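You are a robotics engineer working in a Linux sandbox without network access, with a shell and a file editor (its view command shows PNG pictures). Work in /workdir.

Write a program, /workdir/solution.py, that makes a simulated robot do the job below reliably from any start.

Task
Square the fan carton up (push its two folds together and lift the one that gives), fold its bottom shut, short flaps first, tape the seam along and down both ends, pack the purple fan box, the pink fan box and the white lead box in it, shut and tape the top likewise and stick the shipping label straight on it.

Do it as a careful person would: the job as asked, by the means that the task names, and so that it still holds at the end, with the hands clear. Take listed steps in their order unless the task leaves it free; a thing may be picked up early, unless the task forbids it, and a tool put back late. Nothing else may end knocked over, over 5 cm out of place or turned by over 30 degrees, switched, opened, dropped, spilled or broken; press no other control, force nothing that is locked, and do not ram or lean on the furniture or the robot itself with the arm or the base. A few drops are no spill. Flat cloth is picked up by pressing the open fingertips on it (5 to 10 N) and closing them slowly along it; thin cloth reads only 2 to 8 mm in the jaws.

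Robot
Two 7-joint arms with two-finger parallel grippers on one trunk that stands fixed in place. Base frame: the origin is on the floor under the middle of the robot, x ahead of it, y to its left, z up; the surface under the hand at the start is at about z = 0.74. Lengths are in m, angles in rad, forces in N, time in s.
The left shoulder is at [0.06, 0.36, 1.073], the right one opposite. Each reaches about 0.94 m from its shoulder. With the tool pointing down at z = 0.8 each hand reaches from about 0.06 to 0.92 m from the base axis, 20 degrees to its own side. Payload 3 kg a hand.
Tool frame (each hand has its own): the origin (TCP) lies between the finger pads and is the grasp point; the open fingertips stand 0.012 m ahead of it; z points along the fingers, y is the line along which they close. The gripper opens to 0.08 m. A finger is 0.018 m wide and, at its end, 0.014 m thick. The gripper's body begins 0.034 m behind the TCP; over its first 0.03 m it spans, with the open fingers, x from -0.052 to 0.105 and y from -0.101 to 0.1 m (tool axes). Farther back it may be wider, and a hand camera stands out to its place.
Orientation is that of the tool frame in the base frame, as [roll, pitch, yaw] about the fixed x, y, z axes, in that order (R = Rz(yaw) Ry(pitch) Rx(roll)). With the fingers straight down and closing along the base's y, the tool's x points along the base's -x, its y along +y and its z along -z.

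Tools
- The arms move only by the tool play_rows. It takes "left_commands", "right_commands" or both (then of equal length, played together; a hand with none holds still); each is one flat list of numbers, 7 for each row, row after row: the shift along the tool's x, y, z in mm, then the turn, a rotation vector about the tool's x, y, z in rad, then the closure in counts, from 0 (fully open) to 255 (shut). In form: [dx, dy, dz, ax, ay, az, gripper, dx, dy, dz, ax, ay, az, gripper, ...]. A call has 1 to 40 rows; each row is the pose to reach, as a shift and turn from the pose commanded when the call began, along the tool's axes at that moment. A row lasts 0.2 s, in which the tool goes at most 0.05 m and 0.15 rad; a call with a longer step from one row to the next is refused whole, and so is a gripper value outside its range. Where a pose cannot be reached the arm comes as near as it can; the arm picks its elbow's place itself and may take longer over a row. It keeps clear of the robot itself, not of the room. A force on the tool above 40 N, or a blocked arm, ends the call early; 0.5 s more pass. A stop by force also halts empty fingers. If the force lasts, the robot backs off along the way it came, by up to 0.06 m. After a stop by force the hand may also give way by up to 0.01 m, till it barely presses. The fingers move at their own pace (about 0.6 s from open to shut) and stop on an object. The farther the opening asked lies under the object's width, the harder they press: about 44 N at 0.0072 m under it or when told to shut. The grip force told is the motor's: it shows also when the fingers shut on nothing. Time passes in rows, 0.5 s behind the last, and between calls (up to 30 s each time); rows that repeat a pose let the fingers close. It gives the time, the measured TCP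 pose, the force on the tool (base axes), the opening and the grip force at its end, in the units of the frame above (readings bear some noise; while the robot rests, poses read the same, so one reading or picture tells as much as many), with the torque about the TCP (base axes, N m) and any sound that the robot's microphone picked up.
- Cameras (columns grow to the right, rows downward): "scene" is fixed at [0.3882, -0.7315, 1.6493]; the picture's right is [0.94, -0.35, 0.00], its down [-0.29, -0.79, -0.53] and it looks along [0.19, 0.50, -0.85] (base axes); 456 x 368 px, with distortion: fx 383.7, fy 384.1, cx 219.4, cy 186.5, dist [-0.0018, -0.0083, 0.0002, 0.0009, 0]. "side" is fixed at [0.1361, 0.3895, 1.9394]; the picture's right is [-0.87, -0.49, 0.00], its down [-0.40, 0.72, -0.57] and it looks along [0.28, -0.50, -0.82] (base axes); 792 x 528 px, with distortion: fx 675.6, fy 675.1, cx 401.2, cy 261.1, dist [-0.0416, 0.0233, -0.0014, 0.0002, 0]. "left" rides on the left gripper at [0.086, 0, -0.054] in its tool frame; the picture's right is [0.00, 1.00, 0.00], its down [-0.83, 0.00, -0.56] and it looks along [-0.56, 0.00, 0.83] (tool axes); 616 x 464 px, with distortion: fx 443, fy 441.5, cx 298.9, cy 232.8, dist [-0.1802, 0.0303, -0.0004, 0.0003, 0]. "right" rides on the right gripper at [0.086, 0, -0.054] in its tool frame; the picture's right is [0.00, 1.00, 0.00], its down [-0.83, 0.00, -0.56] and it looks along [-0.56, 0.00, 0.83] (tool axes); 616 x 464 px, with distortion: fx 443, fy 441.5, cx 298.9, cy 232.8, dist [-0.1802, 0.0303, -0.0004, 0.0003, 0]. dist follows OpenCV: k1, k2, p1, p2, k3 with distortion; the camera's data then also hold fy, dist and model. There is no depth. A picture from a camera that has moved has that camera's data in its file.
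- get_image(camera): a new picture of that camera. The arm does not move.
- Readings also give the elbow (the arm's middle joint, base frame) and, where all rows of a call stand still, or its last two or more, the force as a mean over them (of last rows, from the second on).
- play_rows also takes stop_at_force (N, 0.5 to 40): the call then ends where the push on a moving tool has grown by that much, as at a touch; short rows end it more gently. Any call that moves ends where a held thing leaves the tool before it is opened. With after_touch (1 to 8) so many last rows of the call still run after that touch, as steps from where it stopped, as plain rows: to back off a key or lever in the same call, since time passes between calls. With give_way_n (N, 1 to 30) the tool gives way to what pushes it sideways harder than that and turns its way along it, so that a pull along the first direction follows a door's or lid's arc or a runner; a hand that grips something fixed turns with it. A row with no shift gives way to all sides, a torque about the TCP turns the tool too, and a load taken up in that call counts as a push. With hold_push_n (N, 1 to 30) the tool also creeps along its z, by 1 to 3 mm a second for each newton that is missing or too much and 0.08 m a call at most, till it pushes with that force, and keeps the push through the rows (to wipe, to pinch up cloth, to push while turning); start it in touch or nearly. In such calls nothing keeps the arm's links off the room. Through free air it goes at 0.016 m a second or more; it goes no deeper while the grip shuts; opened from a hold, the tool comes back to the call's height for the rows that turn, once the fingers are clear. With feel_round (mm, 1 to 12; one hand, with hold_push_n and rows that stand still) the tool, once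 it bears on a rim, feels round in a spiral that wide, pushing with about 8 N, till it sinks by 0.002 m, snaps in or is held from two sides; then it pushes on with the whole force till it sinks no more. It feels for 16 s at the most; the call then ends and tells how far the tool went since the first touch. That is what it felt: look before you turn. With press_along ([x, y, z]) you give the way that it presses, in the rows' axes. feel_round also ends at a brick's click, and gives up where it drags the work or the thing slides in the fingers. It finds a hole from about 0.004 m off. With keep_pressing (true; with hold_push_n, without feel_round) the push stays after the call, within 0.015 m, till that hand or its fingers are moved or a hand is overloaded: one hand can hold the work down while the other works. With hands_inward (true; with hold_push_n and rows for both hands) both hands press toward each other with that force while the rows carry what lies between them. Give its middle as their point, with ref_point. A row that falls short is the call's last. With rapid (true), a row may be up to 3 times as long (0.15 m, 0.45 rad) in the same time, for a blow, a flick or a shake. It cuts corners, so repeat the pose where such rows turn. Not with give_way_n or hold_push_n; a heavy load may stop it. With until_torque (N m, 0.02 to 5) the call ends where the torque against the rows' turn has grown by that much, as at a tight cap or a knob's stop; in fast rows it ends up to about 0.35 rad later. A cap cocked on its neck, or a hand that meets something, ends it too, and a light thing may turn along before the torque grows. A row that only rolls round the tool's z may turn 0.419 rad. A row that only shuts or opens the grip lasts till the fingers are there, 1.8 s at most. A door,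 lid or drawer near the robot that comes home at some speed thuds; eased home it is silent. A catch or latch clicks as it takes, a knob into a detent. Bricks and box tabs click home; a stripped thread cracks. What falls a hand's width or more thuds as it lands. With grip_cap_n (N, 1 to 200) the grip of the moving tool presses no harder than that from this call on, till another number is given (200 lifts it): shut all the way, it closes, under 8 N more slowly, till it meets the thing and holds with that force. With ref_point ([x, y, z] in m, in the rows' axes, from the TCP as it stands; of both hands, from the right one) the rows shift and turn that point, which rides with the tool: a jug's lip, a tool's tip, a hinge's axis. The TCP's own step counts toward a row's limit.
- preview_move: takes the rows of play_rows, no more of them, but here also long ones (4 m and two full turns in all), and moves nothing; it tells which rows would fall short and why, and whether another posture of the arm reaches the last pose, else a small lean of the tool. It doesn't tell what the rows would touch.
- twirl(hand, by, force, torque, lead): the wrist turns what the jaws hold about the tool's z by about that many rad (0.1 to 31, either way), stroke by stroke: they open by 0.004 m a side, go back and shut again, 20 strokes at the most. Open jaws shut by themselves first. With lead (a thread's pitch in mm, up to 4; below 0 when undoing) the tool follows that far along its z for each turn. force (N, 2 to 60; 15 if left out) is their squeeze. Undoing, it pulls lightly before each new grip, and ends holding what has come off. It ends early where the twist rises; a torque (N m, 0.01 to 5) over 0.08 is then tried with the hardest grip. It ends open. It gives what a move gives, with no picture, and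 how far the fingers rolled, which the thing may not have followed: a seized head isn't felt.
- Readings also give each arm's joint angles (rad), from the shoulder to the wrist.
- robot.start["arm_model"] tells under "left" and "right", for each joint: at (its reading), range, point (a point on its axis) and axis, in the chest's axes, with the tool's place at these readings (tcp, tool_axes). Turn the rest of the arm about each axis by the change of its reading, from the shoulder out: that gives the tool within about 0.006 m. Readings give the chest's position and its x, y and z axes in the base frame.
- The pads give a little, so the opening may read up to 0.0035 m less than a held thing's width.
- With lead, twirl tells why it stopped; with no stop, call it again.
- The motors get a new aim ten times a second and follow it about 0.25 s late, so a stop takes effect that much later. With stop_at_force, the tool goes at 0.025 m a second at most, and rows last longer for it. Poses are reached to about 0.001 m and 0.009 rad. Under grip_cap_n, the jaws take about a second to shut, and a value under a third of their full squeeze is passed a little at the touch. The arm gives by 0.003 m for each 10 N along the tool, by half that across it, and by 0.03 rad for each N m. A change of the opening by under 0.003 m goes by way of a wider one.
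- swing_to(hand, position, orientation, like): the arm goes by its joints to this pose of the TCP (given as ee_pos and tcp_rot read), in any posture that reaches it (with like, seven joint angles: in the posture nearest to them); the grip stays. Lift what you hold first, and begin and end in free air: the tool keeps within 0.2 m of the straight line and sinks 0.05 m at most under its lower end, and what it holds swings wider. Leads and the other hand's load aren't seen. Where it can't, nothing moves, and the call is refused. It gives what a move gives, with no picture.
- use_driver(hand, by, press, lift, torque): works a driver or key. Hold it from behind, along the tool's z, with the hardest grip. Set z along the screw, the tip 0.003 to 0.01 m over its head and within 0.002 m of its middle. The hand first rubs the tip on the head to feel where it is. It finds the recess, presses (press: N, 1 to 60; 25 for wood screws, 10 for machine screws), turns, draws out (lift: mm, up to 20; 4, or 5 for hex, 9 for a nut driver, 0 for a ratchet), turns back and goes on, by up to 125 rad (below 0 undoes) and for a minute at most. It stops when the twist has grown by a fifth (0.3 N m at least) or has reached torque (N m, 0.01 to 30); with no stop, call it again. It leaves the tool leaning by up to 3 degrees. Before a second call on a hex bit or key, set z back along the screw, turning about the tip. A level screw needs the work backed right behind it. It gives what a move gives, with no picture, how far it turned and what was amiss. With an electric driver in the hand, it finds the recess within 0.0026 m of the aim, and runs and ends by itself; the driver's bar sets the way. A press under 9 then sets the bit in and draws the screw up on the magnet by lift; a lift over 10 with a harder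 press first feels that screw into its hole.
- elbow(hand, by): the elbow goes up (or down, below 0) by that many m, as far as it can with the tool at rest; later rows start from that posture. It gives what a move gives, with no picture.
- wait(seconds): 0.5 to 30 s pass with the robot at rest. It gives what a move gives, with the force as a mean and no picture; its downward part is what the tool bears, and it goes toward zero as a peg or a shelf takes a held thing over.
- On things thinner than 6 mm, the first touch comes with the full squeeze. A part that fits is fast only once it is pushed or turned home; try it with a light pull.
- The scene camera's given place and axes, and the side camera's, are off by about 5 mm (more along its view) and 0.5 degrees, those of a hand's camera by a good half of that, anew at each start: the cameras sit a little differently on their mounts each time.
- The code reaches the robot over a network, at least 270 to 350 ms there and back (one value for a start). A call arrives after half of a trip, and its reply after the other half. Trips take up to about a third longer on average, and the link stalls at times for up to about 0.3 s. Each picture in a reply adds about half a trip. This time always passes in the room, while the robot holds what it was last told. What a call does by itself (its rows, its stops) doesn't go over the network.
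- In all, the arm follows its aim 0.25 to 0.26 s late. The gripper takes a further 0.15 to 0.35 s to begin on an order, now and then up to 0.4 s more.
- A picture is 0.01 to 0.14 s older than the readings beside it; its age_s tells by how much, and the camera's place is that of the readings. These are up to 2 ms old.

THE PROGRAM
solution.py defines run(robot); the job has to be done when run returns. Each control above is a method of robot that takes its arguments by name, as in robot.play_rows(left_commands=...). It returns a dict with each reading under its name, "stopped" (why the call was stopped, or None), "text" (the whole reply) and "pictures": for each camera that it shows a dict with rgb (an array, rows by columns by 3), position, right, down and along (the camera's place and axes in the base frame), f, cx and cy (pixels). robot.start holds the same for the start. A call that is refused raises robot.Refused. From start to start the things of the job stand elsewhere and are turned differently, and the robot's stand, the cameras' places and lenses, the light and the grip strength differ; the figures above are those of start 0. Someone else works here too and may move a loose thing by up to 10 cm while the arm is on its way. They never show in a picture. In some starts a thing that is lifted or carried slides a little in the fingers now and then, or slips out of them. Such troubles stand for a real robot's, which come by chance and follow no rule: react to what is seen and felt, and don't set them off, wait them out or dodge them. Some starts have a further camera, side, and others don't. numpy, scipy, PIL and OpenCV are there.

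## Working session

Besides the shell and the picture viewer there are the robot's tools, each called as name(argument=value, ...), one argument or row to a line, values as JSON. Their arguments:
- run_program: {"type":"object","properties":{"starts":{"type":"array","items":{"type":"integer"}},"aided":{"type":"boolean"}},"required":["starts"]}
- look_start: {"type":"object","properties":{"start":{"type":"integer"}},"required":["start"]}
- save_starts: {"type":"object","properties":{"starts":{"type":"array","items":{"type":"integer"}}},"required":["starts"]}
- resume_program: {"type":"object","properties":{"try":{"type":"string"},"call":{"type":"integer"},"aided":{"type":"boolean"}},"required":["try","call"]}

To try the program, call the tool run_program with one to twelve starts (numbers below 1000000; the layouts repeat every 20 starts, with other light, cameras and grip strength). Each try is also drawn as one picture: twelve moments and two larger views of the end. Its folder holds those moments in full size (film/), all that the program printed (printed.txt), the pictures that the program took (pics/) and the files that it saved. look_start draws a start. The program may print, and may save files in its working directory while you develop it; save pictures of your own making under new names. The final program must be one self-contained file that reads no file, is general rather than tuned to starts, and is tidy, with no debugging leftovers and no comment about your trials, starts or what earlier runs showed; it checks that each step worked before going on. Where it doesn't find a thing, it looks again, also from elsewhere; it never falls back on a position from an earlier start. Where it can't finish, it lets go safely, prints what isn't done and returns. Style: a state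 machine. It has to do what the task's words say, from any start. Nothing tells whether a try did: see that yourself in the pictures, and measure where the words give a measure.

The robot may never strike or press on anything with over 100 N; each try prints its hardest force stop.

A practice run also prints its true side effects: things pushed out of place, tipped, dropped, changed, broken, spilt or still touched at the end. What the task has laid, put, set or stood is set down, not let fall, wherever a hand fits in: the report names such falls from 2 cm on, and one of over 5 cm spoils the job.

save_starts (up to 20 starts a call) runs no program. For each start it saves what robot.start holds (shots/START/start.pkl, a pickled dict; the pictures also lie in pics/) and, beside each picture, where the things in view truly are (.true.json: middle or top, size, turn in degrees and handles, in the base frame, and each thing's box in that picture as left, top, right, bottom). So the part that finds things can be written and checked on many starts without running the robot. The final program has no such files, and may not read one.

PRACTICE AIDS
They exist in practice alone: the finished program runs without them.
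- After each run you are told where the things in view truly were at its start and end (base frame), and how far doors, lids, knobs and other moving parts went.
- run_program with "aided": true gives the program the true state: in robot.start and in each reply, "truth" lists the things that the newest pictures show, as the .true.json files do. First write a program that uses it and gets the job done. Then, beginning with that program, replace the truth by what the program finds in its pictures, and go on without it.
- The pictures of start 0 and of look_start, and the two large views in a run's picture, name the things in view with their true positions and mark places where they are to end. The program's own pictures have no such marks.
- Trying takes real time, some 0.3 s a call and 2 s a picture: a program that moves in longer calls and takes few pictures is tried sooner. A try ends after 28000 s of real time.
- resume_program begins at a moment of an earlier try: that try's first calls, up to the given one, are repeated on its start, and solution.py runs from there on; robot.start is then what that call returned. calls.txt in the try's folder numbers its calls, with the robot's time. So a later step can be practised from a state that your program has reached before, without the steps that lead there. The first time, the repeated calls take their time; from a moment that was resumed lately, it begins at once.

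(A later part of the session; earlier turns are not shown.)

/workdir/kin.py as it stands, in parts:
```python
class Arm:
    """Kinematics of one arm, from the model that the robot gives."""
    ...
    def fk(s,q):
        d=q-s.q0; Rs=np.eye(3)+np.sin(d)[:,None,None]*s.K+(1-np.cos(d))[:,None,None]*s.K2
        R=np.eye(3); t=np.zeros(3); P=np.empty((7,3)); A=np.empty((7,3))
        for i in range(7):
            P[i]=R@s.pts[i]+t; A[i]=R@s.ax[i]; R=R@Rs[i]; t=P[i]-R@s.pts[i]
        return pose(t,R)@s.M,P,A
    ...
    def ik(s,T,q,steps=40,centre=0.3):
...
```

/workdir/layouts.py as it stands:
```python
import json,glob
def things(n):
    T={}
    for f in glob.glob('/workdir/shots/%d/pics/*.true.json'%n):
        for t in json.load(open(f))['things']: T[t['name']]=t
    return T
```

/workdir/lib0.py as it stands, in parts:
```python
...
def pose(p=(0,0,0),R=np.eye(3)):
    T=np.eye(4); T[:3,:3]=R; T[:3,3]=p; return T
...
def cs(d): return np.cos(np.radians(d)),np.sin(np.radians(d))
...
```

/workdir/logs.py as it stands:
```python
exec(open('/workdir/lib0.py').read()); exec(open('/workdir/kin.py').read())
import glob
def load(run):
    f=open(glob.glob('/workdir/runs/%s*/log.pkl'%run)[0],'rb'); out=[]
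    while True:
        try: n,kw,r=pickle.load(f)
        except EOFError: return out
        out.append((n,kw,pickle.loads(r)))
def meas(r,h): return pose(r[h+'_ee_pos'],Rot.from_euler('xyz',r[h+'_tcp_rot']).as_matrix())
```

run_program(
  starts=[6],
  aided=true,
)

```text
start 6: the program ran to its end; ended at 75 s after 32 calls; force stops 0; side effects: pk carton left bottom is still touched; pk carton right bottom is still touched; picture: runs/022_start6/film.png
truly, at the start (base frame, m): fan carton middle [0.466, -0.114, 0.742], turned -80.0 degrees; purple fan box middle [0.504, 0.168, 0.778], turned -97.0 degrees; fan carton inside top [0.422, -0.122, 0.843], turned -80.0 degrees; pink fan box middle [0.569, 0.271, 0.778], turned 77.0 degrees; white lead box middle [0.448, 0.082, 0.76], turned -79.0 degrees; shipping label middle [0.679, 0.138, 0.815], turned -103.0 degrees; fan carton back top flap middle [0.601, -0.292, 0.753], turned to 0.0 degrees (shut 90.0, open 0.0); label feeder middle [0.704, 0.132, 0.777], turned -103.0 degrees; leaflet middle [0.853, -0.303, 0.873], turned -93.0 degrees; fan carton back wall middle [0.502, -0.31, 0.753], turned to 178.0 degrees (shut 90.0, open 0.0); fan carton front top flap middle [0.566, -0.096, 0.742], turned to 0.0 degrees (shut 90.0, open 0.0); fan carton left top flap middle [0.558, -0.077, 0.749], turned to 0.0 degrees (shut 90.0, open 0.0); new impeller middle [0.523, 0.465, 0.752], turned -90.0 degrees; fan carton left wall middle [0.462, -0.094, 0.749], turned to 2.0 degrees (shut 90.0, open 0.0); red scrap tray middle [0.648, 0.425, 0.755], turned -90.0 degrees; fan carton back bottom flap middle [0.402, -0.328, 0.753], turned to 0.0 degrees (shut 90.0, open 0.0)
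truly, at the end (base frame, m): fan carton middle [0.51, -0.087, 0.902], turned -166.0 degrees; purple fan box middle [0.504, 0.168, 0.778], turned -97.0 degrees; fan carton inside top [0.534, -0.186, 0.947], turned -166.0 degrees; pink fan box middle [0.569, 0.271, 0.778], turned 77.0 degrees; white lead box middle [0.422, 0.098, 0.76], turned -80.0 degrees; shipping label middle [0.679, 0.138, 0.815], turned -103.0 degrees; fan carton left bottom flap middle [0.652, -0.157, 1.0], turned to 0.9 degrees (shut 90.0, open 0.0); fan carton right bottom flap middle [0.417, -0.215, 0.999], turned to 0.9 degrees (shut 90.0, open 0.0); fan carton left wall middle [0.653, -0.157, 0.902], turned to 90.6 degrees (shut 90.0, open 0.0); fan carton right wall middle [0.417, -0.215, 0.902], turned to 90.5 degrees (shut 90.0, open 0.0); fan carton front bottom flap middle [0.509, -0.088, 1.004], turned to 0.0 degrees (shut 90.0, open 0.0); fan carton back bottom flap middle [0.56, -0.285, 1.003], turned to 0.0 degrees (shut 90.0, open 0.0); fan carton back wall middle [0.561, -0.284, 0.902], turned to 89.5 degrees (shut 90.0, open 0.0); fan carton left top flap middle [0.654, -0.156, 0.805], turned to 0.0 degrees (shut 90.0, open 0.0); fan carton right top flap middle [0.417, -0.214, 0.804], turned to -0.0 degrees (shut 90.0, open 0.0); fan carton back top flap middle [0.56, -0.283, 0.8], turned to 1.0 degrees (shut 90.0, open 0.0)
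truly, parts that move: fan carton back top flap turns from 90 (shut) to 0 (open) degrees: 0 at the start, 0 to 1.1 on the way, 1 at the end; fan carton back wall turns from 90 (shut) to 0 (open) degrees: 178 at the start, 45 to 178 on the way, 89.5 at the end; fan carton front top flap turns from 90 (shut) to 0 (open) degrees: 0 at the start, 0 to 0.2 on the way, 0.1 at the end; fan carton left top flap turns from 90 (shut) to 0 (open) degrees: 0 at the start, 0 to 0 on the way, 0 at the end; fan carton left wall turns from 90 (shut) to 0 (open) degrees: 2 at the start, 2 to 135 on the way, 90.6 at the end; fan carton back bottom flap turns from 90 (shut) to 0 (open) degrees: 0 at the start, 0 to 0 on the way, 0 at the end; fan carton left bottom flap turns from 90 (shut) to 0 (open) degrees: 0 at the start, 0 to 0.9 on the way, 0.9 at the end; fan carton front bottom flap turns from 90 (shut) to 0 (open) degrees: 0 at the start, 0 to 0 on the way, 0 at the end
d by as much as was asked; the commanded pose now lies on the row's line, as far along as the tool got
#13 [36] down L [0.452, -0.084, 0.892] e0/0 F[-0.6, 0.2, 0.1] g39.5 R [0.486, -0.284, 0.891] e0/0 F[0.6, -0.7, 0.0] g39.3
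#13       lw=135 [([0.375, -0.179, 0.892], -136.0, 90)]
#14 [38]  L [0.449, -0.064, 0.891] e1/0 F[0.2, 1.0, 1.0] g39.5 R [0.49, -0.304, 0.891] e1/0 F[0.0, -0.1, 0.7] g39.1
#14       btf=1 lw=128.7 [([0.374, -0.162, 0.892], -134.0, 90)]
#15 [40]  L [0.446, -0.045, 0.891] e1/0 F[-0.5, 1.4, 0.3] g39.5 R [0.494, -0.324, 0.891] e1/0 F[0.6, 0.6, -0.7] g39.1
#15       btf=1.1 lw=122.7 [([0.374, -0.145, 0.891], -133.0, 90)]
#16 [42]  L [0.441, -0.025, 0.892] e1/0 F[0.3, 0.0, -0.1] g39.5 R [0.498, -0.343, 0.892] e1/0 F[-0.5, -0.3, -0.6] g39.1
#16       btf=1.1 lw=111.3 [([0.375, -0.141, 0.891], -127.0, 90)]
#17 [44]  L [0.438, -0.006, 0.892] e1/0 F[-0.2, 0.0, -1.5] g39.5 R [0.5, -0.362, 0.892] e2/0 F[0.1, 0.9, 0.3] g39.1
#17       btf=1.1 lw=111.3 [([0.375, -0.141, 0.891], -127.0, 90)]
#19 [47]  L [0.433, 0.024, 0.952] e1/0 F[0.0, 0.6, -0.6] g39.5 R [0.506, -0.392, 0.951] e1/0 F[0.4, 0.0, 0.0] g39.1
#19       btf=1.1 lw=111.3 [([0.375, -0.141, 0.891], -127.0, 90)]
#20       btf=1.1 lw=111.3 [([0.375, -0.141, 0.891], -127.0, 90)]
#24 carton [ 0.473  -0.1695  0.891 ] -127.0 111.3
#24       btf=1.1 lw=111.3 [([0.375, -0.141, 0.891], -127.0, 90)]
#25 [58]  L [0.433, 0.024, 1.151] e1/0 F[0.4, -0.5, -0.1] g39.5 R [0.506, -0.391, 1.151] e1/0 F[0.6, -0.1, -0.7] g39.1
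#26 [64]  L [0.546, -0.072, 1.115] e1/0 F[1.2, 0.1, -0.1] g48.5 R [0.399, -0.267, 1.117] e1/0 F[-0.7, -0.3, 0.3] g49.2
#26 [-0.258, 0.763, 1.4, 1.517, -0.752, 1.494, 0.883] [0.278, -0.649, -0.007, 2.56, -0.009, 1.232, -2.597]
#28 carton [ 0.473  -0.1695  0.891 ] -127.0 111.3
#28       btf=1.1 lw=111.3 [([0.375, -0.141, 0.891], -127.0, 90)]
#29 [67]  L [0.546, -0.074, 1.025] e2/0 F[0.0, -0.9, 0.5] g48.5 R [0.399, -0.266, 1.025] e1/0 F[-0.4, -0.4, 0.2] g49.2
#30 [70] pinch L [0.546, -0.073, 1.024] e1/0 F[0.9, 1.5, -0.1] g3.5 R [0.399, -0.266, 1.025] e1/0 F[-0.5, -0.7, -0.6] g3.3
#30       btf=1 lw=111.5 rbf=0.6 [([0.375, -0.141, 0.891], -127.0, 90)]
#31    !! left hand out of reach, approached as far as the arm can: row 20 (row 20: the arm is stretched; short by 0.007 m and 0.035 rad)
#31 [75] sq L [0.651, -0.158, 1.035] e14/5 F[1.7, 0.6, -0.2] g3.1 R [0.417, -0.215, 1.036] e5/4 F[-2.2, -0.8, -1.2] g3.4
#31       btf=1 lbf=0.8 lw=90.7 rbf=0.9 [([0.509, -0.088, 0.902], -166.0, 90)]
#32 ABORT
```

```bash
cd /workdir; head -22 runs/022*/printed.txt | cut -c1-170; cat > drawlay.py <<'E'
exec(open('lib0.py').read()); exec(open('layouts.py').read())
ims=[]
for n in range(20):
    T=things(n); im=np.full((330,400,3),255,np.uint8); S=280
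    px=lambda p:(int(170-p[1]*S),int(325-p[0]*S))
    def rect(c,yaw,a,b,col,th=1):
        u=np.array(cs(yaw)); w=np.array([-u[1],u[0]]); c=np.array(c[:2])
        cv2.polylines(im,[np.array([px(c+i*a/2*u+j*b/2*w) for i,j in((1,1),(1,-1),(-1,-1),(-1,1))])],True,col,th,cv2.LINE_AA)
    for k,t in T.items():
        if k=='fan carton': rect(np.array(t['centre'][:2])+0.1*np.array(cs(t['yaw'])),t['yaw'],0.44,0.3,(30,100,160))
        elif 'size' in t and 'centre' in t: rect(t['centre'],t['yaw'],t['size'][0],t['size'][1],{'purple fan box':(200,0,120),'pink fan box':(200,120,255),'red tape gun':(0,0,255),'white lead box':(0,160,0),'label feeder':(0,0,0)}.get(k,(150,150,150)))
    if 'red scrap tray' in T: e=T['red scrap tray']['centre'][0]-0.29; cv2.line(im,px((e,0.6)),px((e,-0.8)),(200,200,0))
    for y in (0.36,-0.36):
        cv2.circle(im,px((0.06,y)),4,(0,0,0),-1); cv2.circle(im,px((0.06,y)),int(0.76*S),(210,210,210),1)
    cv2.putText(im,str(n),(5,20),0,0.7,(0,0,0),2); cv2.rectangle(im,(0,0),(399,329),(0,0,0)); ims.append(im)
cv2.imwrite('v/lay.png',np.vstack([np.hstack(ims[i:i+5]) for i in range(0,20,5)]))
E
python3 drawlay.py
```

```text
#1 [4]  L [0.442, 0.019, 0.907] e0/0 F[-1.1, -0.2, -0.3] g39.7 R [0.526, -0.447, 0.907] e1/0 F[0.1, 0.5, 0.3] g39.1
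#2 [6] low L [0.443, 0.019, 0.757] e1/0 F[0.4, 0.3, -0.2] g39.7 R [0.523, -0.446, 0.757] e2/0 F[0.5, 0.5, 0.3] g39.1
#3 [8] pre L [0.445, 0.01, 0.757] e10/1 F[-8.3, 25.2, 6.6] g39.7 R [0.522, -0.437, 0.759] e11/1 F[4.0, -26.9, -0.4] g39.3
#3       lw=2.2 [([0.466, -0.114, 0.742], -80.0, 0)]
#4 [12] 24 L [0.445, 0.011, 0.757] e2/0 F[-1.4, 4.7, 1.4] g39.7 R [0.52, -0.422, 0.832] e3/0 F[0.2, -4.7, 0.4] g39.0
#4       lw=23.7 [([0.467, -0.114, 0.742], -80.0, 0)]
#5 [19] 132 L [0.46, -0.079, 0.94] e0/0 F[-0.6, 1.9, 1.1] g39.7 R [0.497, -0.29, 0.941] e1/0 F[-0.9, -1.5, 0.8] g39.0
#5       lw=132.1 [([0.474, -0.161, 0.839], -80.0, 55)]
#6 [21] 135 L [0.461, -0.081, 0.941] e2/0 F[-2.4, 8.8, 4.1] g39.4 R [0.496, -0.282, 0.943] e3/0 F[1.4, -6.8, 1.7] g39.2
#6       lw=135 [([0.475, -0.162, 0.84], -80.0, 56)]
#8 [25] level L [0.461, -0.083, 1.0] e3/0 F[-1.4, 8.7, -0.5] g39.4 R [0.496, -0.283, 1.0] e6/0 F[1.6, -9.8, -0.4] g39.2
#8       lw=135 [([0.475, -0.163, 0.908], -80.0, 56)]
#10 [31] rolled L [0.453, -0.084, 1.009] e4/0 F[-2.7, 10.2, -0.6] g39.4 R [0.486, -0.284, 1.009] e5/0 F[0.8, -9.5, 0.2] g39.2
#10       lw=135 [([0.375, -0.178, 1.009], -136.0, 90)]
#11 [-0.696, 1.731, 1.459, 2.524, -0.037, -0.445, -0.159] [-0.213, 0.25, -0.105, 2.309, 1.173, 1.852, -1.045]
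#12 [34] lower L [0.452, -0.084, 0.9] e4/0 F[-2.1, 8.2, -0.9] g39.9 R [0.486, -0.284, 0.899] e5/0 F[1.0, -8.2, 0.9] g39.2
#12       lw=135 [([0.375, -0.179, 0.9], -136.0, 90)]
#13    !! stopped in row 1 (left hand): the force on the tool changed by as much as was asked; the commanded pose now lies on the row's line, as far along as the tool got
#13 [36] down L [0.452, -0.084, 0.892] e0/0 F[-0.6, 0.2, 0.1] g39.5 R [0.486, -0.284, 0.891] e0/0 F[0.6, -0.7, 0.0] g39.3
#13       lw=135 [([0.375, -0.179, 0.892], -136.0, 90)]
#14 [38]  L [0.449, -0.064, 0.891] e1/0 F[0.2, 1.0, 1.0] g39.5 R [0.49, -0.304, 0.891] e1/0 F[0.0, -0.1, 0.7] g39.1
#14       btf=1 lw=128.7 [([0.374, -0.162, 0.892], -134.0, 90)]
```

View /workdir/v/lay.png

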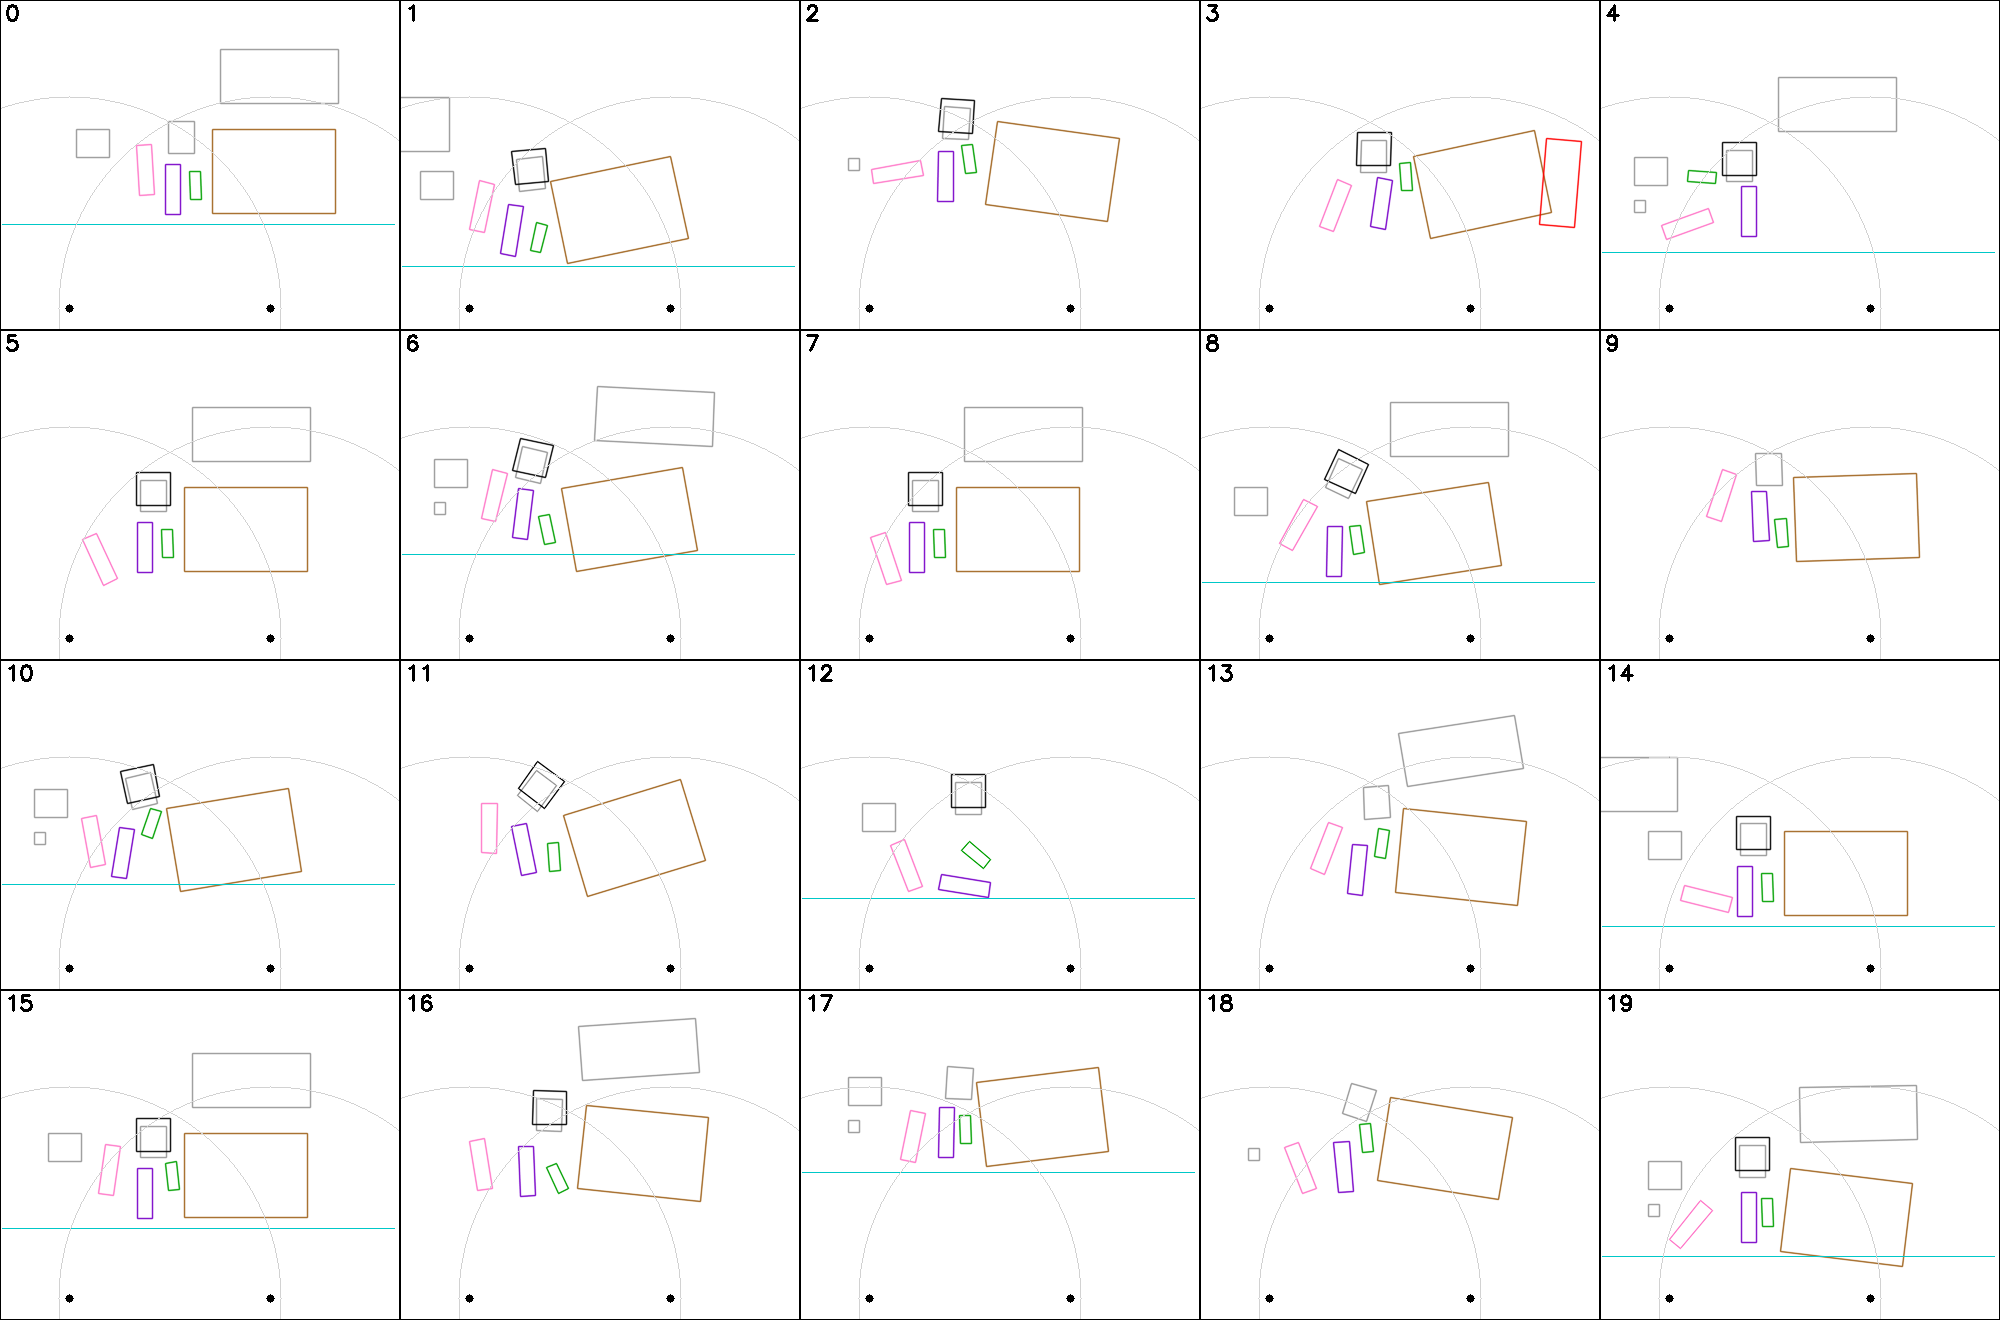

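```bash
cd /workdir
cat > ikfit.py <<'E'
exec(open('logs.py').read())
def calls(run):
    L=load(run); st=L[0][2]; arms={h:Arm(st,h) for h in('left','right')}; prev=st; out=[]
    for n,kw,r in L[1:]:
        if isinstance(r,str): continue
        if n=='play_rows' and not r['stopped']:
            for h in arms:
                if h+'_commands' in kw:
                    rows=np.array(kw[h+'_commands']).reshape(-1,7); q0=np.array(prev[h+'_joint angles']); T0=arms[h].fk(q0)[0]
                    path=[T0@pose(x[:3]/1000,Rot.from_rotvec(x[3:6]).as_matrix()) for x in rows]
                    out.append((run,h,arms[h],q0,path,np.array(r[h+'_joint angles'])))
        if 'left_joint angles' in r: prev=r
    return out
if __name__=='__main__':
    C=calls('022')+calls('018')[-14:]
    print(C[0][2].lo,C[0][2].hi,C[1][2].lo,C[1][2].hi)
    for run,h,a,q0,path,q1 in C:
        q=q0.copy()
        for T in path: q,e=a.ik(T,q,20,centre=0)
        if np.abs(q1-q0).max()>0.15: print(run,h[0],len(path),'q1',q1.round(2),'err',(q1-q).round(2))
E
python3 ikfit.py
```

```text
[-2.8623 -1.7279 -2.8623  0.1047 -2.8623 -0.576  -3.6477] [2.8623 1.7279 2.8623 3.0369 2.8623 3.1241 2.0769] [-2.8623 -1.7279 -2.8623  0.1047 -2.8623 -0.576  -3.6477] [2.8623 1.7279 2.8623 3.0369 2.8623 3.1241 2.0769]
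022 l 14 q1 [ 0.46  0.26  0.32  2.16 -0.29  0.99 -0.42] err [-0.    0.    0.01 -0.   -0.    0.    0.  ]
022 r 14 q1 [-0.07  0.06 -0.11  2.48  0.    0.6  -1.94] err [-0.    0.01  0.   -0.01 -0.01  0.   -0.  ]
022 l 8 q1 [ 0.52  0.59  0.23  2.12 -0.46  0.72 -0.28] err [-0.  0. -0. -0.  0. -0.  0.]
022 r 8 q1 [-0.12  0.46 -0.05  2.44  0.07  0.24 -1.98] err [-0.01 -0.    0.01  0.01 -0.02 -0.    0.02]
022 r 13 q1 [-0.07  0.23 -0.06  2.52  0.03  0.39 -1.9 ] err [-0.01 -0.    0.03  0.    0.    0.    0.01]
022 l 33 q1 [-0.42  0.68  1.28  2.41  0.49 -0.16 -1.34] err [-0.    0.01  0.    0.   -0.04 -0.01  0.03]
022 r 33 q1 [-0.13  0.01  0.07  2.45  0.8   1.03 -2.35] err [-0.   -0.    0.01  0.    0.   -0.01  0.01]
022 l 12 q1 [-0.7   1.74  1.43  2.5  -0.1  -0.41 -1.7 ] err [-0.    0.02  0.01  0.    0.02 -0.   -0.04]
022 r 12 q1 [-0.26  0.29 -0.05  2.27  1.17  1.83 -2.62] err [ 0.04 -0.   -0.05 -0.    0.    0.01 -0.01]
022 l 24 q1 [-0.7   1.73  1.46  2.52 -0.04 -0.44 -0.16] err [-0.    0.    0.01  0.    0.03 -0.01 -0.01]
022 r 24 q1 [-0.21  0.25 -0.1   2.31  1.17  1.85 -1.04] err [-0.01  0.    0.01  0.    0.   -0.    0.01]
022 l 10 q1 [-0.61  1.72  1.06  2.3  -1.   -0.48  0.6 ] err [ 0.01 -0.01 -0.01 -0.01 -0.03 -0.02  0.05]
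022 r 10 q1 [-0.21  0.53 -0.09  2.22  1.16  1.78 -1.24] err [ 0.    0.    0.   -0.01 -0.    0.   -0.  ]
022 l 7 q1 [-0.98  1.58  1.03  2.57 -1.24 -0.37  0.81] err [-0.01  0.    0.    0.    0.    0.01 -0.01]
022 l 5 q1 [-1.11  1.25  1.58  2.69 -0.87 -0.32  1.04] err [-0.    0.01  0.01  0.    0.03  0.01 -0.02]
022 r 5 q1 [-0.37  0.15 -0.17  2.06  1.12  2.14 -0.78] err [-0.01 -0.    0.01  0.   -0.   -0.    0.  ]
022 l 26 q1 [-0.26  0.76  1.4   1.52 -0.75  1.49  0.88] err [-0.01  0.    0.01  0.   -0.01 -0.    0.01]
022 r 26 q1 [ 0.28 -0.65 -0.01  2.56 -0.01  1.23 -2.6 ] err [ 0.04 -0.   -0.03  0.   -0.02  0.    0.01]
022 l 5 q1 [-0.26  0.83  1.32  1.66 -0.83  1.32  0.93] err [ 0.01 -0.   -0.01 -0.    0.01 -0.   -0.  ]
022 r 5 q1 [ 0.29 -0.56 -0.02  2.74 -0.01  0.96 -2.59] err [ 0.01  0.   -0.01 -0.   -0.   -0.    0.01]
022 l 24 q1 [ 0.51  1.22  1.06  0.4  -0.99  1.71 -0.45] err [-0.15  0.23  0.91 -0.25 -0.85  0.21  0.18]
022 r 24 q1 [ 0.12 -0.47  0.26  2.63  0.14  0.98 -1.53] err [ 0.01 -0.01 -0.02  0.01 -0.    0.01 -0.07]
018 l 3 q1 [ 0.42  0.8   0.34  0.9  -0.25  1.47 -0.1 ] err [-0.   -0.01  0.    0.02  0.01 -0.01 -0.  ]
018 r 3 q1 [-0.5  -0.71  0.48  2.65  0.34  1.17  0.53] err [-0.01  0.    0.01 -0.    0.01 -0.   -0.01]
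018 l 29 q1 [ 0.45  0.83  0.33  1.24 -0.26  1.11  0.  ] err [ 0.01  0.   -0.01 -0.01  0.01  0.   -0.  ]
018 r 29 q1 [-0.55 -0.26  0.73  2.73  0.3   0.62  0.7 ] err [ 0.03  0.   -0.03 -0.   -0.01 -0.    0.02]
018 l 10 q1 [ 0.51  0.79  0.33  0.78 -0.24  1.6  -0.04] err [-0.   -0.01 -0.01  0.01  0.   -0.   -0.  ]
018 r 10 q1 [-0.51 -0.62  0.55  2.44  0.32  1.26  0.63] err [-0.02  0.    0.02 -0.    0.    0.01 -0.01]
018 l 13 q1 [ 0.58 -0.02  0.3   2.07 -0.    1.08  1.67] err [ 0.01  0.   -0.01  0.01 -0.   -0.01  0.  ]
018 r 13 q1 [-0.41  0.17  0.52  1.86 -0.1   1.14 -0.65] err [ 0.03 -0.   -0.04  0.    0.01 -0.   -0.01]
018 l 8 q1 [ 0.58  0.09  0.31  1.69 -0.04  1.35  1.69] err [-0.    0.01  0.   -0.02 -0.    0.02  0.  ]
018 r 8 q1 [-0.67  0.03  0.8   1.76 -0.03  1.34 -0.63] err [ 0.03 -0.01 -0.03  0.01 -0.   -0.01 -0.  ]
```

```bash
cd /workdir
cat > t.py <<'E'
exec(open('logs.py').read())
L=load('022'); st=L[0][2]
for h in ('left','right'):
    a=Arm(st,h); T,P,A=a.fk(a.q0); print(h,st[h+'_elbow']); print(np.c_[P,A]); print(T[:3,3], np.linalg.norm(np.diff(P,axis=0),axis=1))
print([k for k in st], st['text'][-600:])
L=load('020')
for n,kw,r in L:
    if n=='swing_to': print(kw,r['text'][:900])
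L=load('019')
print([r for n,kw,r in L if isinstance(r,str)], [r['text'][-400:] for n,kw,r in L[-3:] if not isinstance(r,str)])
E
python3 t.py; for n in 0 3 17 19; do python3 -c "
import pickle;s=pickle.load(open('shots/$n/start.pkl','rb'));print(s['chest position'],s['left_ee_pos'],s['right_ee_pos'],s['left_tcp_rot'],list(s['pictures']))"; done
```

```text
left [0.0604, 0.3503, 1.4005]
[[ 0.0602  0.36    1.0731  0.      0.     -1.    ]
 [ 0.0602  0.36    1.0731  0.2341  0.9722  0.    ]
 [-0.0107  0.3771  1.3806  0.2245 -0.054  -0.973 ]
 [ 0.0645  0.349   1.3995  0.3436  0.9387  0.0271]
 [ 0.4043  0.2291  1.2433 -0.7694  0.2648  0.5813]
 [ 0.4043  0.2291  1.2433  0.3255  0.9455  0.0001]
 [ 0.4874  0.2005  1.1363  0.0005 -0.0002  1.    ]]
[0.4874 0.2005 1.0363] [0.     0.316  0.0825 0.3928 0.     0.1385]
right [0.1572, -0.3384, 1.3816]
[[ 0.06   -0.36    1.0731  0.      0.      1.    ]
 [ 0.06   -0.36    1.0731 -0.138   0.9904  0.    ]
 [ 0.0774 -0.3576  1.3886  0.055   0.0077  0.9985]
 [ 0.1577 -0.3394  1.3841 -0.2205  0.9754  0.0047]
 [ 0.5307 -0.2546  1.2951  0.882   0.2014 -0.426 ]
 [ 0.5307 -0.2546  1.2951 -0.2227  0.9749  0.    ]
 [ 0.6166 -0.235   1.1881  0.0001 -0.     -1.    ]]
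[ 0.6166 -0.235   1.0881] [0.     0.316  0.0825 0.3928 0.     0.1385]
['stopped', 'text', 't', 'left_ee_pos', 'left_tcp_rot', 'left_force', 'left_moment', 'left_finger_gap', 'left_grasp_force', 'left_joint angles', 'left_elbow', 'right_ee_pos', 'right_tcp_rot', 'right_force', 'right_moment', 'right_finger_gap', 'right_grasp_force', 'right_joint angles', 'right_elbow', 'chest position', 'chest axes', 'head pan, tilt', 'truth', 'pictures', 'arm_model'] 0.01, 0.02]
left_finger_gap: 0.0798
left_grasp_force: 0.0
left_joint angles: [0.236, -0.234, 0.117, 2.423, 0.033, 0.951, 0.33]
left_elbow: [0.0604, 0.3503, 1.4005]
right_ee_pos: [0.6165, -0.2348, 1.088]
right_tcp_rot: [3.141, 0.0, 3.142]
right_force: [-1.1, 1.0, 0.0]
right_moment: [0.02, 0.0, -0.05]
right_finger_gap: 0.0799
right_grasp_force: 0.0
right_joint angles: [0.138, 0.056, 0.084, 1.955, -0.005, 1.131, 0.225]
right_elbow: [0.1572, -0.3384, 1.3816]
chest position: [0.0001, -0.0, 1.0731]
chest axes: [[1.0, -0.0002, 0.0], [0.0002, 1.0, 0.0], [0.0, 0.0, 1.0]]
head pan, tilt: [-0.019, 0.857]
{'hand': 'left', 'position': [np.float64(0.5506512236298702), np.float64(0.02965637810545907), np.float64(1.096)], 'orientation': [np.float64(3.141592653589793), np.float64(0.0), np.float64(2.8658306317746893)], 'like': [0.3, 0.1, 0.3, 1.85, 0, 1.2, 0.3]} t: 63.8
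left_ee_pos: [0.5512, 0.0299, 1.096]
left_tcp_rot: [3.141, -0.002, 2.866]
left_force: [-0.3, 0.2, -0.3]
left_moment: [0.0, 0.0, 0.0]
left_finger_gap: 0.0397
left_grasp_force: 0.0
left_joint angles: [0.288, 0.12, 0.318, 1.857, -0.04, 1.171, 0.344]
left_elbow: [0.1638, 0.3008, 1.3773]
right_ee_pos: [0.5059, -0.3906, 1.1219]
right_tcp_rot: [1.569, 0.002, -2.97]
right_force: [0.2, 0.3, -0.4]
right_moment: [0.01, 0.01, 0.02]
right_finger_gap: 0.0391
right_grasp_force: 0.0
right_joint angles: [-0.365, 0.19, -0.169, 2.073, 1.096, 2.112, -0.838]
right_elbow: [0.1871, -0.4245, 1.3663]
chest position: [0.0001, -0.0, 1.0731]
chest axes: [[1.0, 0.0, 0.0], [0.0, 1.0, 0.0], [0.0, 0.0, 1.0]]
head pan, tilt: [-0.019, 0.857]
[] ["inger_gap: 0.0801\nright_grasp_force: 0.0\nright_joint angles: [-0.93, 0.361, 0.85, 2.11, -0.002, 0.777, 0.042]\nright_elbow: [0.2086, -0.4542, 1.3471]\nleft joints allow a turn about the tool's z of: [4.189, -1.745]\nchest position: [-0.0004, 0.0002, 1.073]\nchest axes: [[1.0, 0.0, 0.0002], [0.0, 1.0, -0.0002], [-0.0002, 0.0002, 1.0]]\nhead pan, tilt: [-0.019, 0.857]\nstops so far: 3, the hardest at 56 N", ": 0.0802\nright_grasp_force: 0.1\nright_joint angles: [-1.108, 0.185, 0.85, 1.984, 0.141, 1.068, -0.18]\nright_elbow: [0.1628, -0.4293, 1.3749]\nright joints allow a turn about the tool's z of: [2.269, -4.189]\nchest position: [-0.0004, 0.0001, 1.073]\nchest axes: [[1.0, -0.0001, 0.0002], [0.0001, 1.0, -0.0001], [-0.0002, 0.0001, 1.0]]\nhead pan, tilt: [-0.019, 0.857]\nstops so far: 3, the hardest at 56 N", 'taken']
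[-0.0, 0.0002, 1.073] [0.5981, 0.1425, 1.1059] [0.5841, -0.3773, 1.0425] [-3.141, 0.0, 3.142] ['scene', 'right', 'left', 'side']
[-0.0002, 0.0, 1.073] [0.4089, 0.0383, 1.0914] [0.4227, -0.3925, 1.0716] [3.141, 0.0, -3.142] ['scene', 'right', 'left', 'side']
[-0.0, 0.0, 1.073] [0.6519, 0.2476, 1.1091] [0.6283, -0.2421, 1.0251] [3.141, 0.0, -3.141] ['scene', 'right', 'left', 'side']
[-0.0001, -0.0001, 1.073] [0.5407, 0.2033, 1.0914] [0.5706, -0.2535, 1.0575] [3.141, 0.0, 3.142] ['scene', 'right', 'left', 'side']
```

```bash
cd /workdir; cat > core.py <<'E'
import cv2
import numpy as np
from scipy.spatial.transform import Rotation

# ---------------------------------------------------------------------------
# Geometry. Lengths are in metres, angles in degrees, poses are 4 x 4 matrices.
# ---------------------------------------------------------------------------

X, Y, Z = np.eye(3)
norm = np.linalg.norm
inv = np.linalg.inv


def cos(angle):
    return np.cos(np.radians(angle))


def sin(angle):
    return np.sin(np.radians(angle))


def unit(v):
    return np.asarray(v, float) / norm(v)


def heading(angle):
    """The level unit vector at this bearing."""
    return np.array([cos(angle), sin(angle), 0.0])


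def bearing(v):
    return np.degrees(np.arctan2(v[1], v[0]))


def wrap(angle, period=360):
    return (angle + period / 2) % period - period / 2


def rotation(axis, angle):
    return Rotation.from_rotvec(unit(axis) * np.radians(angle)).as_matrix()


def axes(along, side):
    """The orientation whose z is `along` and whose x lies towards `side`."""
    z = unit(along)
    x = unit(side - z * (side @ z))
    return np.column_stack([x, np.cross(z, x), z])


def leaning(side, angle, camera):
    """Fingers down, the camera towards `camera`, then the wrist leant over towards `side`."""
    return rotation(np.cross(Z, side), angle) @ axes(-Z, camera)


def pose(point=(0, 0, 0), turn=np.eye(3), at=(0, 0, 0)):
    """The pose with orientation `turn` that puts its own point `at` on `point`."""
    result = np.eye(4)
    result[:3, :3] = turn
    result[:3, 3] = np.asarray(point, float) - turn @ np.asarray(at, float)
    return result


def shifted(p, by):
    return pose(p[:3, 3] + by, p[:3, :3])


def turned(p, axis, angle, about):
    return pose(about, rotation(axis, angle), about) @ p


def step_between(a, b):
    """Shift and rotation vector from pose a to pose b, in the axes of a."""
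    return a[:3, :3].T @ (b[:3, 3] - a[:3, 3]), Rotation.from_matrix(a[:3, :3].T @ b[:3, :3]).as_rotvec()


def blend(a, b, share):
    shift, turn = step_between(a, b)
    return a @ pose(shift * share, Rotation.from_rotvec(turn * share).as_matrix())


def resample(paths, longest, widest):
    """Cut paths that are played together into equal numbers of small steps."""
    rows = [[] for _ in paths]
    for k in range(1, max(map(len, paths))):
        legs = [(path[min(k - 1, len(path) - 1)], path[min(k, len(path) - 1)]) for path in paths]
        steps = [step_between(*leg) for leg in legs]
        count = max(1, int(np.ceil(max(max(norm(d) / longest, norm(a) / widest) for d, a in steps) - 1e-6)))
        for row, leg in zip(rows, legs):
            row += [blend(*leg, i / count) for i in range(1, count + 1)]
    return rows


class Trouble(Exception):
    """A step did not work."""


# ---------------------------------------------------------------------------
# The arms
# ---------------------------------------------------------------------------

HANDS = ('left', 'right')
TIP = 0.012                     # the fingertips, ahead of the tool's origin
FINGER_WIDTH, FINGER_THICKNESS = 0.018, 0.014
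WIDE_OPEN = 0.08
HOME = {'left': np.array([0.42, 0.26, 1.13]), 'right': np.array([0.42, -0.46, 1.16])}


class Arm:
    """Kinematics of one arm, worked for many postures at a time."""

    def __init__(self, start, hand):
        model = start['arm_model'][hand]
        chest = pose(start['chest position'], np.array(start['chest axes']).T)
        self.rest = np.array(model['at'])
        self.low, self.high = np.array(model['range']).T
        self.low[3] = 0.5       # the elbow is straight here
        self.points = np.array(model['point']) @ chest[:3, :3].T + chest[:3, 3]
        self.axes = np.array([unit(a) for a in np.array(model['axis']) @ chest[:3, :3].T])
        tool = np.array(model['tool_axes'])
        self.tool = chest @ pose(model['tcp'], axes(tool[2], tool[0]))
        self.skew = np.cross(np.eye(3), self.axes[:, None])
        self.shoulder = self.points[0]

    def chain(self, joints):
        """Tool position, tool orientation, joint points and joint axes of each posture."""
        change = (joints - self.rest)[..., None, None]
        turns = np.eye(3) + np.sin(change) * self.skew + (1 - np.cos(change)) * (self.skew @ self.skew)
        turn, shift = np.tile(np.eye(3), (len(joints), 1, 1)), 0
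        points, directions = np.empty((2, len(joints), 7, 3))
        for i in range(7):
            points[:, i] = turn @ self.points[i] + shift
            directions[:, i] = turn @ self.axes[i]
            turn = turn @ turns[:, i]
            shift = points[:, i] - turn @ self.points[i]
        return turn @ self.tool[:3, 3] + shift, turn @ self.tool[:3, :3], points, directions

    def solve(self, joints, goal, rounds, moving=np.ones(7)):
        """Bring each posture to the pose with the least joint motion, as the robot does."""
        for _ in range(rounds):
            place, turn, points, directions = self.chain(joints)
            twist = Rotation.from_matrix(goal[:3, :3] @ turn.transpose(0, 2, 1)).as_rotvec()
            error = np.hstack([goal[:3, 3] - place, 0.3 * twist])
            levers = np.dstack([np.cross(directions, place[:, None] - points), 0.3 * directions]) * moving[:, None]
            square = levers.transpose(0, 2, 1) @ levers + 1e-4 * np.eye(6)
            change = (levers @ np.linalg.solve(square, error[..., None]))[..., 0]
            change /= np.maximum(1, np.abs(change).max(1, keepdims=True) / 0.5)
            joints = np.clip(joints + change, self.low, self.high)
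        return joints, norm(error, axis=1), points

    def best_posture(self, path):
        """The posture at the first pose from which the path runs with most to spare, and how much that is."""
        seeds = np.array([[0, 0.2, swivel, 2, twist, 1.2, roll] for swivel in np.linspace(-1.2, 1.2, 9)
                          for twist in (-1.3, 0, 1.3) for roll in (-2.6, -0.8, 1)])
        first, error, _ = self.solve(seeds, path[0], 25, moving=np.array([1, 1, 0, 1, 1, 1, 1]))
        first = first[error < 1e-3]
        if not len(first):
            return None, -np.inf
        joints = first = first[np.unique(first.round(1), axis=0, return_index=True)[1]]
        spare = np.full(len(first), 0.6)
        for goal in resample([path], 0.04, 0.2)[0]:
            joints, error, points = self.solve(joints, goal, 3)
            margin = np.minimum(joints - self.low, self.high - joints).min(1)
            elbow_room = 3 * (points[:, 3, 2] - self.shoulder[2])
            spare = np.minimum(spare, np.minimum(margin - 20 * error, elbow_room))
        best = np.argmax(spare - 0.08 * np.abs(first[:, 2]) - 0.03 * np.abs(first[:, 4]))
        return first[best], spare[best]


class Hands:
    """Both hands: what they were last told, what they read, and the moves that the job is made of."""

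    def __init__(self, robot):
        self.robot = robot
        self.reply = robot.start
        self.arms = {hand: Arm(robot.start, hand) for hand in HANDS}
        self.aim = {hand: self.measured(hand) for hand in HANDS}
        self.opening = {hand: self.gap(hand) for hand in HANDS}

    def measured(self, hand):
        turn = Rotation.from_euler('xyz', self.reply[hand + '_tcp_rot']).as_matrix()
        return pose(self.reply[hand + '_ee_pos'], turn)

    def force(self, hand):
        return np.array(self.reply[hand + '_force'])

    def gap(self, hand):
        return self.reply[hand + '_finger_gap']

    def wait(self, seconds):
        self.reply = self.robot.wait(seconds=seconds)

    def move(self, left=None, right=None, speed=0.2, spin=0.65, dwell=0, **options):
        """Take either hand or both through a pose or a list of poses. Tells whether a touch ended it."""
        goals = {hand: path for hand, path in zip(HANDS, (left, right)) if path is not None}
        paths = [[self.aim[hand]] + (path if isinstance(path, list) else [path]) for hand, path in goals.items()]
        rows = [row + row[-1:] * dwell for row in resample(paths, speed * 0.2, spin * 0.2)]
        for first in range(0, len(rows[0]), 40):
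            if self._play({hand: row[first:first + 40] for hand, row in zip(goals, rows)}, options):
                return True
        return False

    def _play(self, rows, options):
        commands = {}
        for hand, poses in rows.items():
            closure = round(255 * float(np.clip(1 - self.opening[hand] / WIDE_OPEN, 0, 1)))
            steps = [step_between(self.aim[hand], p) for p in poses]
            commands[hand + '_commands'] = [float(v) for d, a in steps for v in (*(d * 1000), *a, closure)]
        self.reply = self.robot.play_rows(**commands, **options)
        stopped, text = self.reply['stopped'], self.reply['text']
        for hand, poses in rows.items():
            self.aim[hand] = poses[-1]
        if stopped or 'out of reach' in text or 'leant' in text:
            for hand in HANDS if 'is now the measured one' in text else rows:
                self.aim[hand] = self.measured(hand)
            if not (stopped and 'as much as was asked' in text):
                raise Trouble('a move was cut short: %s' % (stopped or 'out of reach'))
        return bool(stopped)

    def shift(self, left=None, right=None, **options):
        """Move either hand or both by a vector."""
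        goals = {hand: shifted(self.aim[hand], by) for hand, by in zip(HANDS, (left, right)) if by is not None}
        return self.move(**goals, **options)

    def touch(self, force, left=None, right=None):
        """Move on by a vector, at the most, until something is met. Tells whether it was."""
        return self.shift(left, right, speed=0.02, stop_at_force=force)

    def grip(self, left=None, right=None, **options):
        """Set the opening of either hand or both, standing still."""
        hands = {hand: gap for hand, gap in zip(HANDS, (left, right)) if gap is not None}
        self.opening.update(hands)
        self.move(**{hand: self.aim[hand] for hand in hands}, dwell=2, **options)

    def go_home(self, *hands):
        """Rise straight up, then draw back to the place over the table's edge where an arm is free to turn."""
        paths = {}
        for hand in hands:
            now = self.aim[hand]
            risen = shifted(now, Z * max(0, HOME[hand][2] - 0.04 - now[2, 3]))
            paths[hand] = [self.within_reach(hand, risen), pose(HOME[hand], now[:3, :3])]
        self.move(**paths)

    def within_reach(self, hand, goal):
        """The pose, drawn in towards the shoulder if the arm would be stretched there."""
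        wrist = goal[:3, 3] - 0.207 * goal[:3, 2] - self.arms[hand].shoulder
        along = wrist @ goal[:3, 2]
        excess = np.hypot(along, np.sqrt(wrist @ wrist - along ** 2) - 0.088) - 0.695
        return shifted(goal, -unit(wrist * [1, 1, 0]) * max(0, 1.15 * excess))

    def approach(self, hand, goal):
        """The way from home to a pose: across at the height of home, then down."""
        above = shifted(goal, Z * max(0, HOME[hand][2] - 0.04 - goal[2, 3]))
        return [pose(HOME[hand], goal[:3, :3]), self.within_reach(hand, above), goal]

    def spare(self, hand, path):
        """How far the arm would keep from its limits on the way to this path and along it."""
        return self.arms[hand].best_posture(self.approach(hand, path[0]) + path[1:])[1]

    def prepare(self, **paths):
        """By way of home, bring each hand to the first pose of its path, in a posture that suits all of it."""
        self.go_home(*paths)
        ways = {hand: self.approach(hand, path[0]) for hand, path in paths.items()}
        for hand, path in paths.items():
            posture, _ = self.arms[hand].best_posture(ways[hand] + path[1:])
            self.swing(hand, ways[hand][0], posture)
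        self.move(**ways)

    def swing(self, hand, goal, posture):
        if posture is None:
            raise Trouble('the %s arm has no posture for its next step' % hand)
        angles = Rotation.from_matrix(goal[:3, :3]).as_euler('xyz')
        self.reply = self.robot.swing_to(hand=hand, position=goal[:3, 3].tolist(), orientation=angles.tolist(),
                                         like=posture.tolist())
        self.aim[hand] = self.measured(hand)
        if self.reply['stopped']:
            raise Trouble('a swing was cut short: %s' % self.reply['stopped'])
E
cat > t.py <<'E'
exec(open('logs.py').read())
import collections
c=collections.Counter()
import re
for run in range(4,23):
    try: L=load('%03d'%run)
    except Exception as e: continue
    for n,kw,r in L:
        if isinstance(r,str): c['REF '+re.sub(r'[\d.]+','#',r)]+=1; continue
        for l in r['text'].split('\n'):
            if not l.startswith(('t:','left_','right_','chest','left joints','right joints','stops so far','head')): c[re.sub(r'[\d.]+','#',l)+' || '+re.sub(r'[\d.]+','#',str(r.get('stopped')))[:60]]+=1
for k,v in c.items(): print(v,k[:330])
# commanded vs measured after a touch / swing
E
python3 t.py
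```

```text
79 taken || None
10 right hand out of reach, approached as far as the arm can: row # (row #: joint #, # at its end (# is at the shoulder); short by # m and # rad) || None
4 stopped in row # (right hand): the force on the tool passed its limit at # N (the readings are from after the stop); the commanded pose is now the measured one || stopped in row # (right hand): the force on the tool passed 
5 stopped in row # (left hand): the force on the tool passed its limit at # N (the readings are from after the stop); the commanded pose is now the measured one || stopped in row # (left hand): the force on the tool passed i
12 the right wrist leant on something, up to # N || stopped in row # (right hand): the arm was blocked; the comm
12 stopped in row # (right hand): the arm was blocked; the commanded pose is now the measured one || stopped in row # (right hand): the arm was blocked; the comm
13 the right wrist leant on something, up to # N || None
2 left hand out of reach, approached as far as the arm can: row # (row #: the arm is stretched; short by # m and # rad) || None
3 the right wrist leant on something, up to # N || stopped in row # (right hand): the arm was blocked (hand on 
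3 stopped in row # (right hand): the arm was blocked (hand on something outside); the commanded pose is now the measured one || stopped in row # (right hand): the arm was blocked (hand on 
1 stopped in row # (right hand): the force on the tool changed by as much as was asked; the commanded pose now lies on the row's line, as far along as the tool got || stopped in row # (right hand): the force on the tool changed
6 stopped in row # (left hand): the force on the tool changed by as much as was asked; the commanded pose now lies on the row's line, as far along as the tool got || stopped in row # (left hand): the force on the tool changed 
2 left hand out of reach, approached as far as the arm can: row # (row #: the arm would meet the other arm; short by # m and # rad) || None
1 right hand out of reach, approached as far as the arm can: row # (row #: the arm would meet the other arm; short by # m and # rad) || None
2 right hand out of reach, approached as far as the arm can: row # (row #: the arm is stretched; short by # m and # rad) || None
1 left hand out of reach, approached as far as the arm can: row # (row #: joint # at its end (# is at the shoulder); short by # m and # rad) || None
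```

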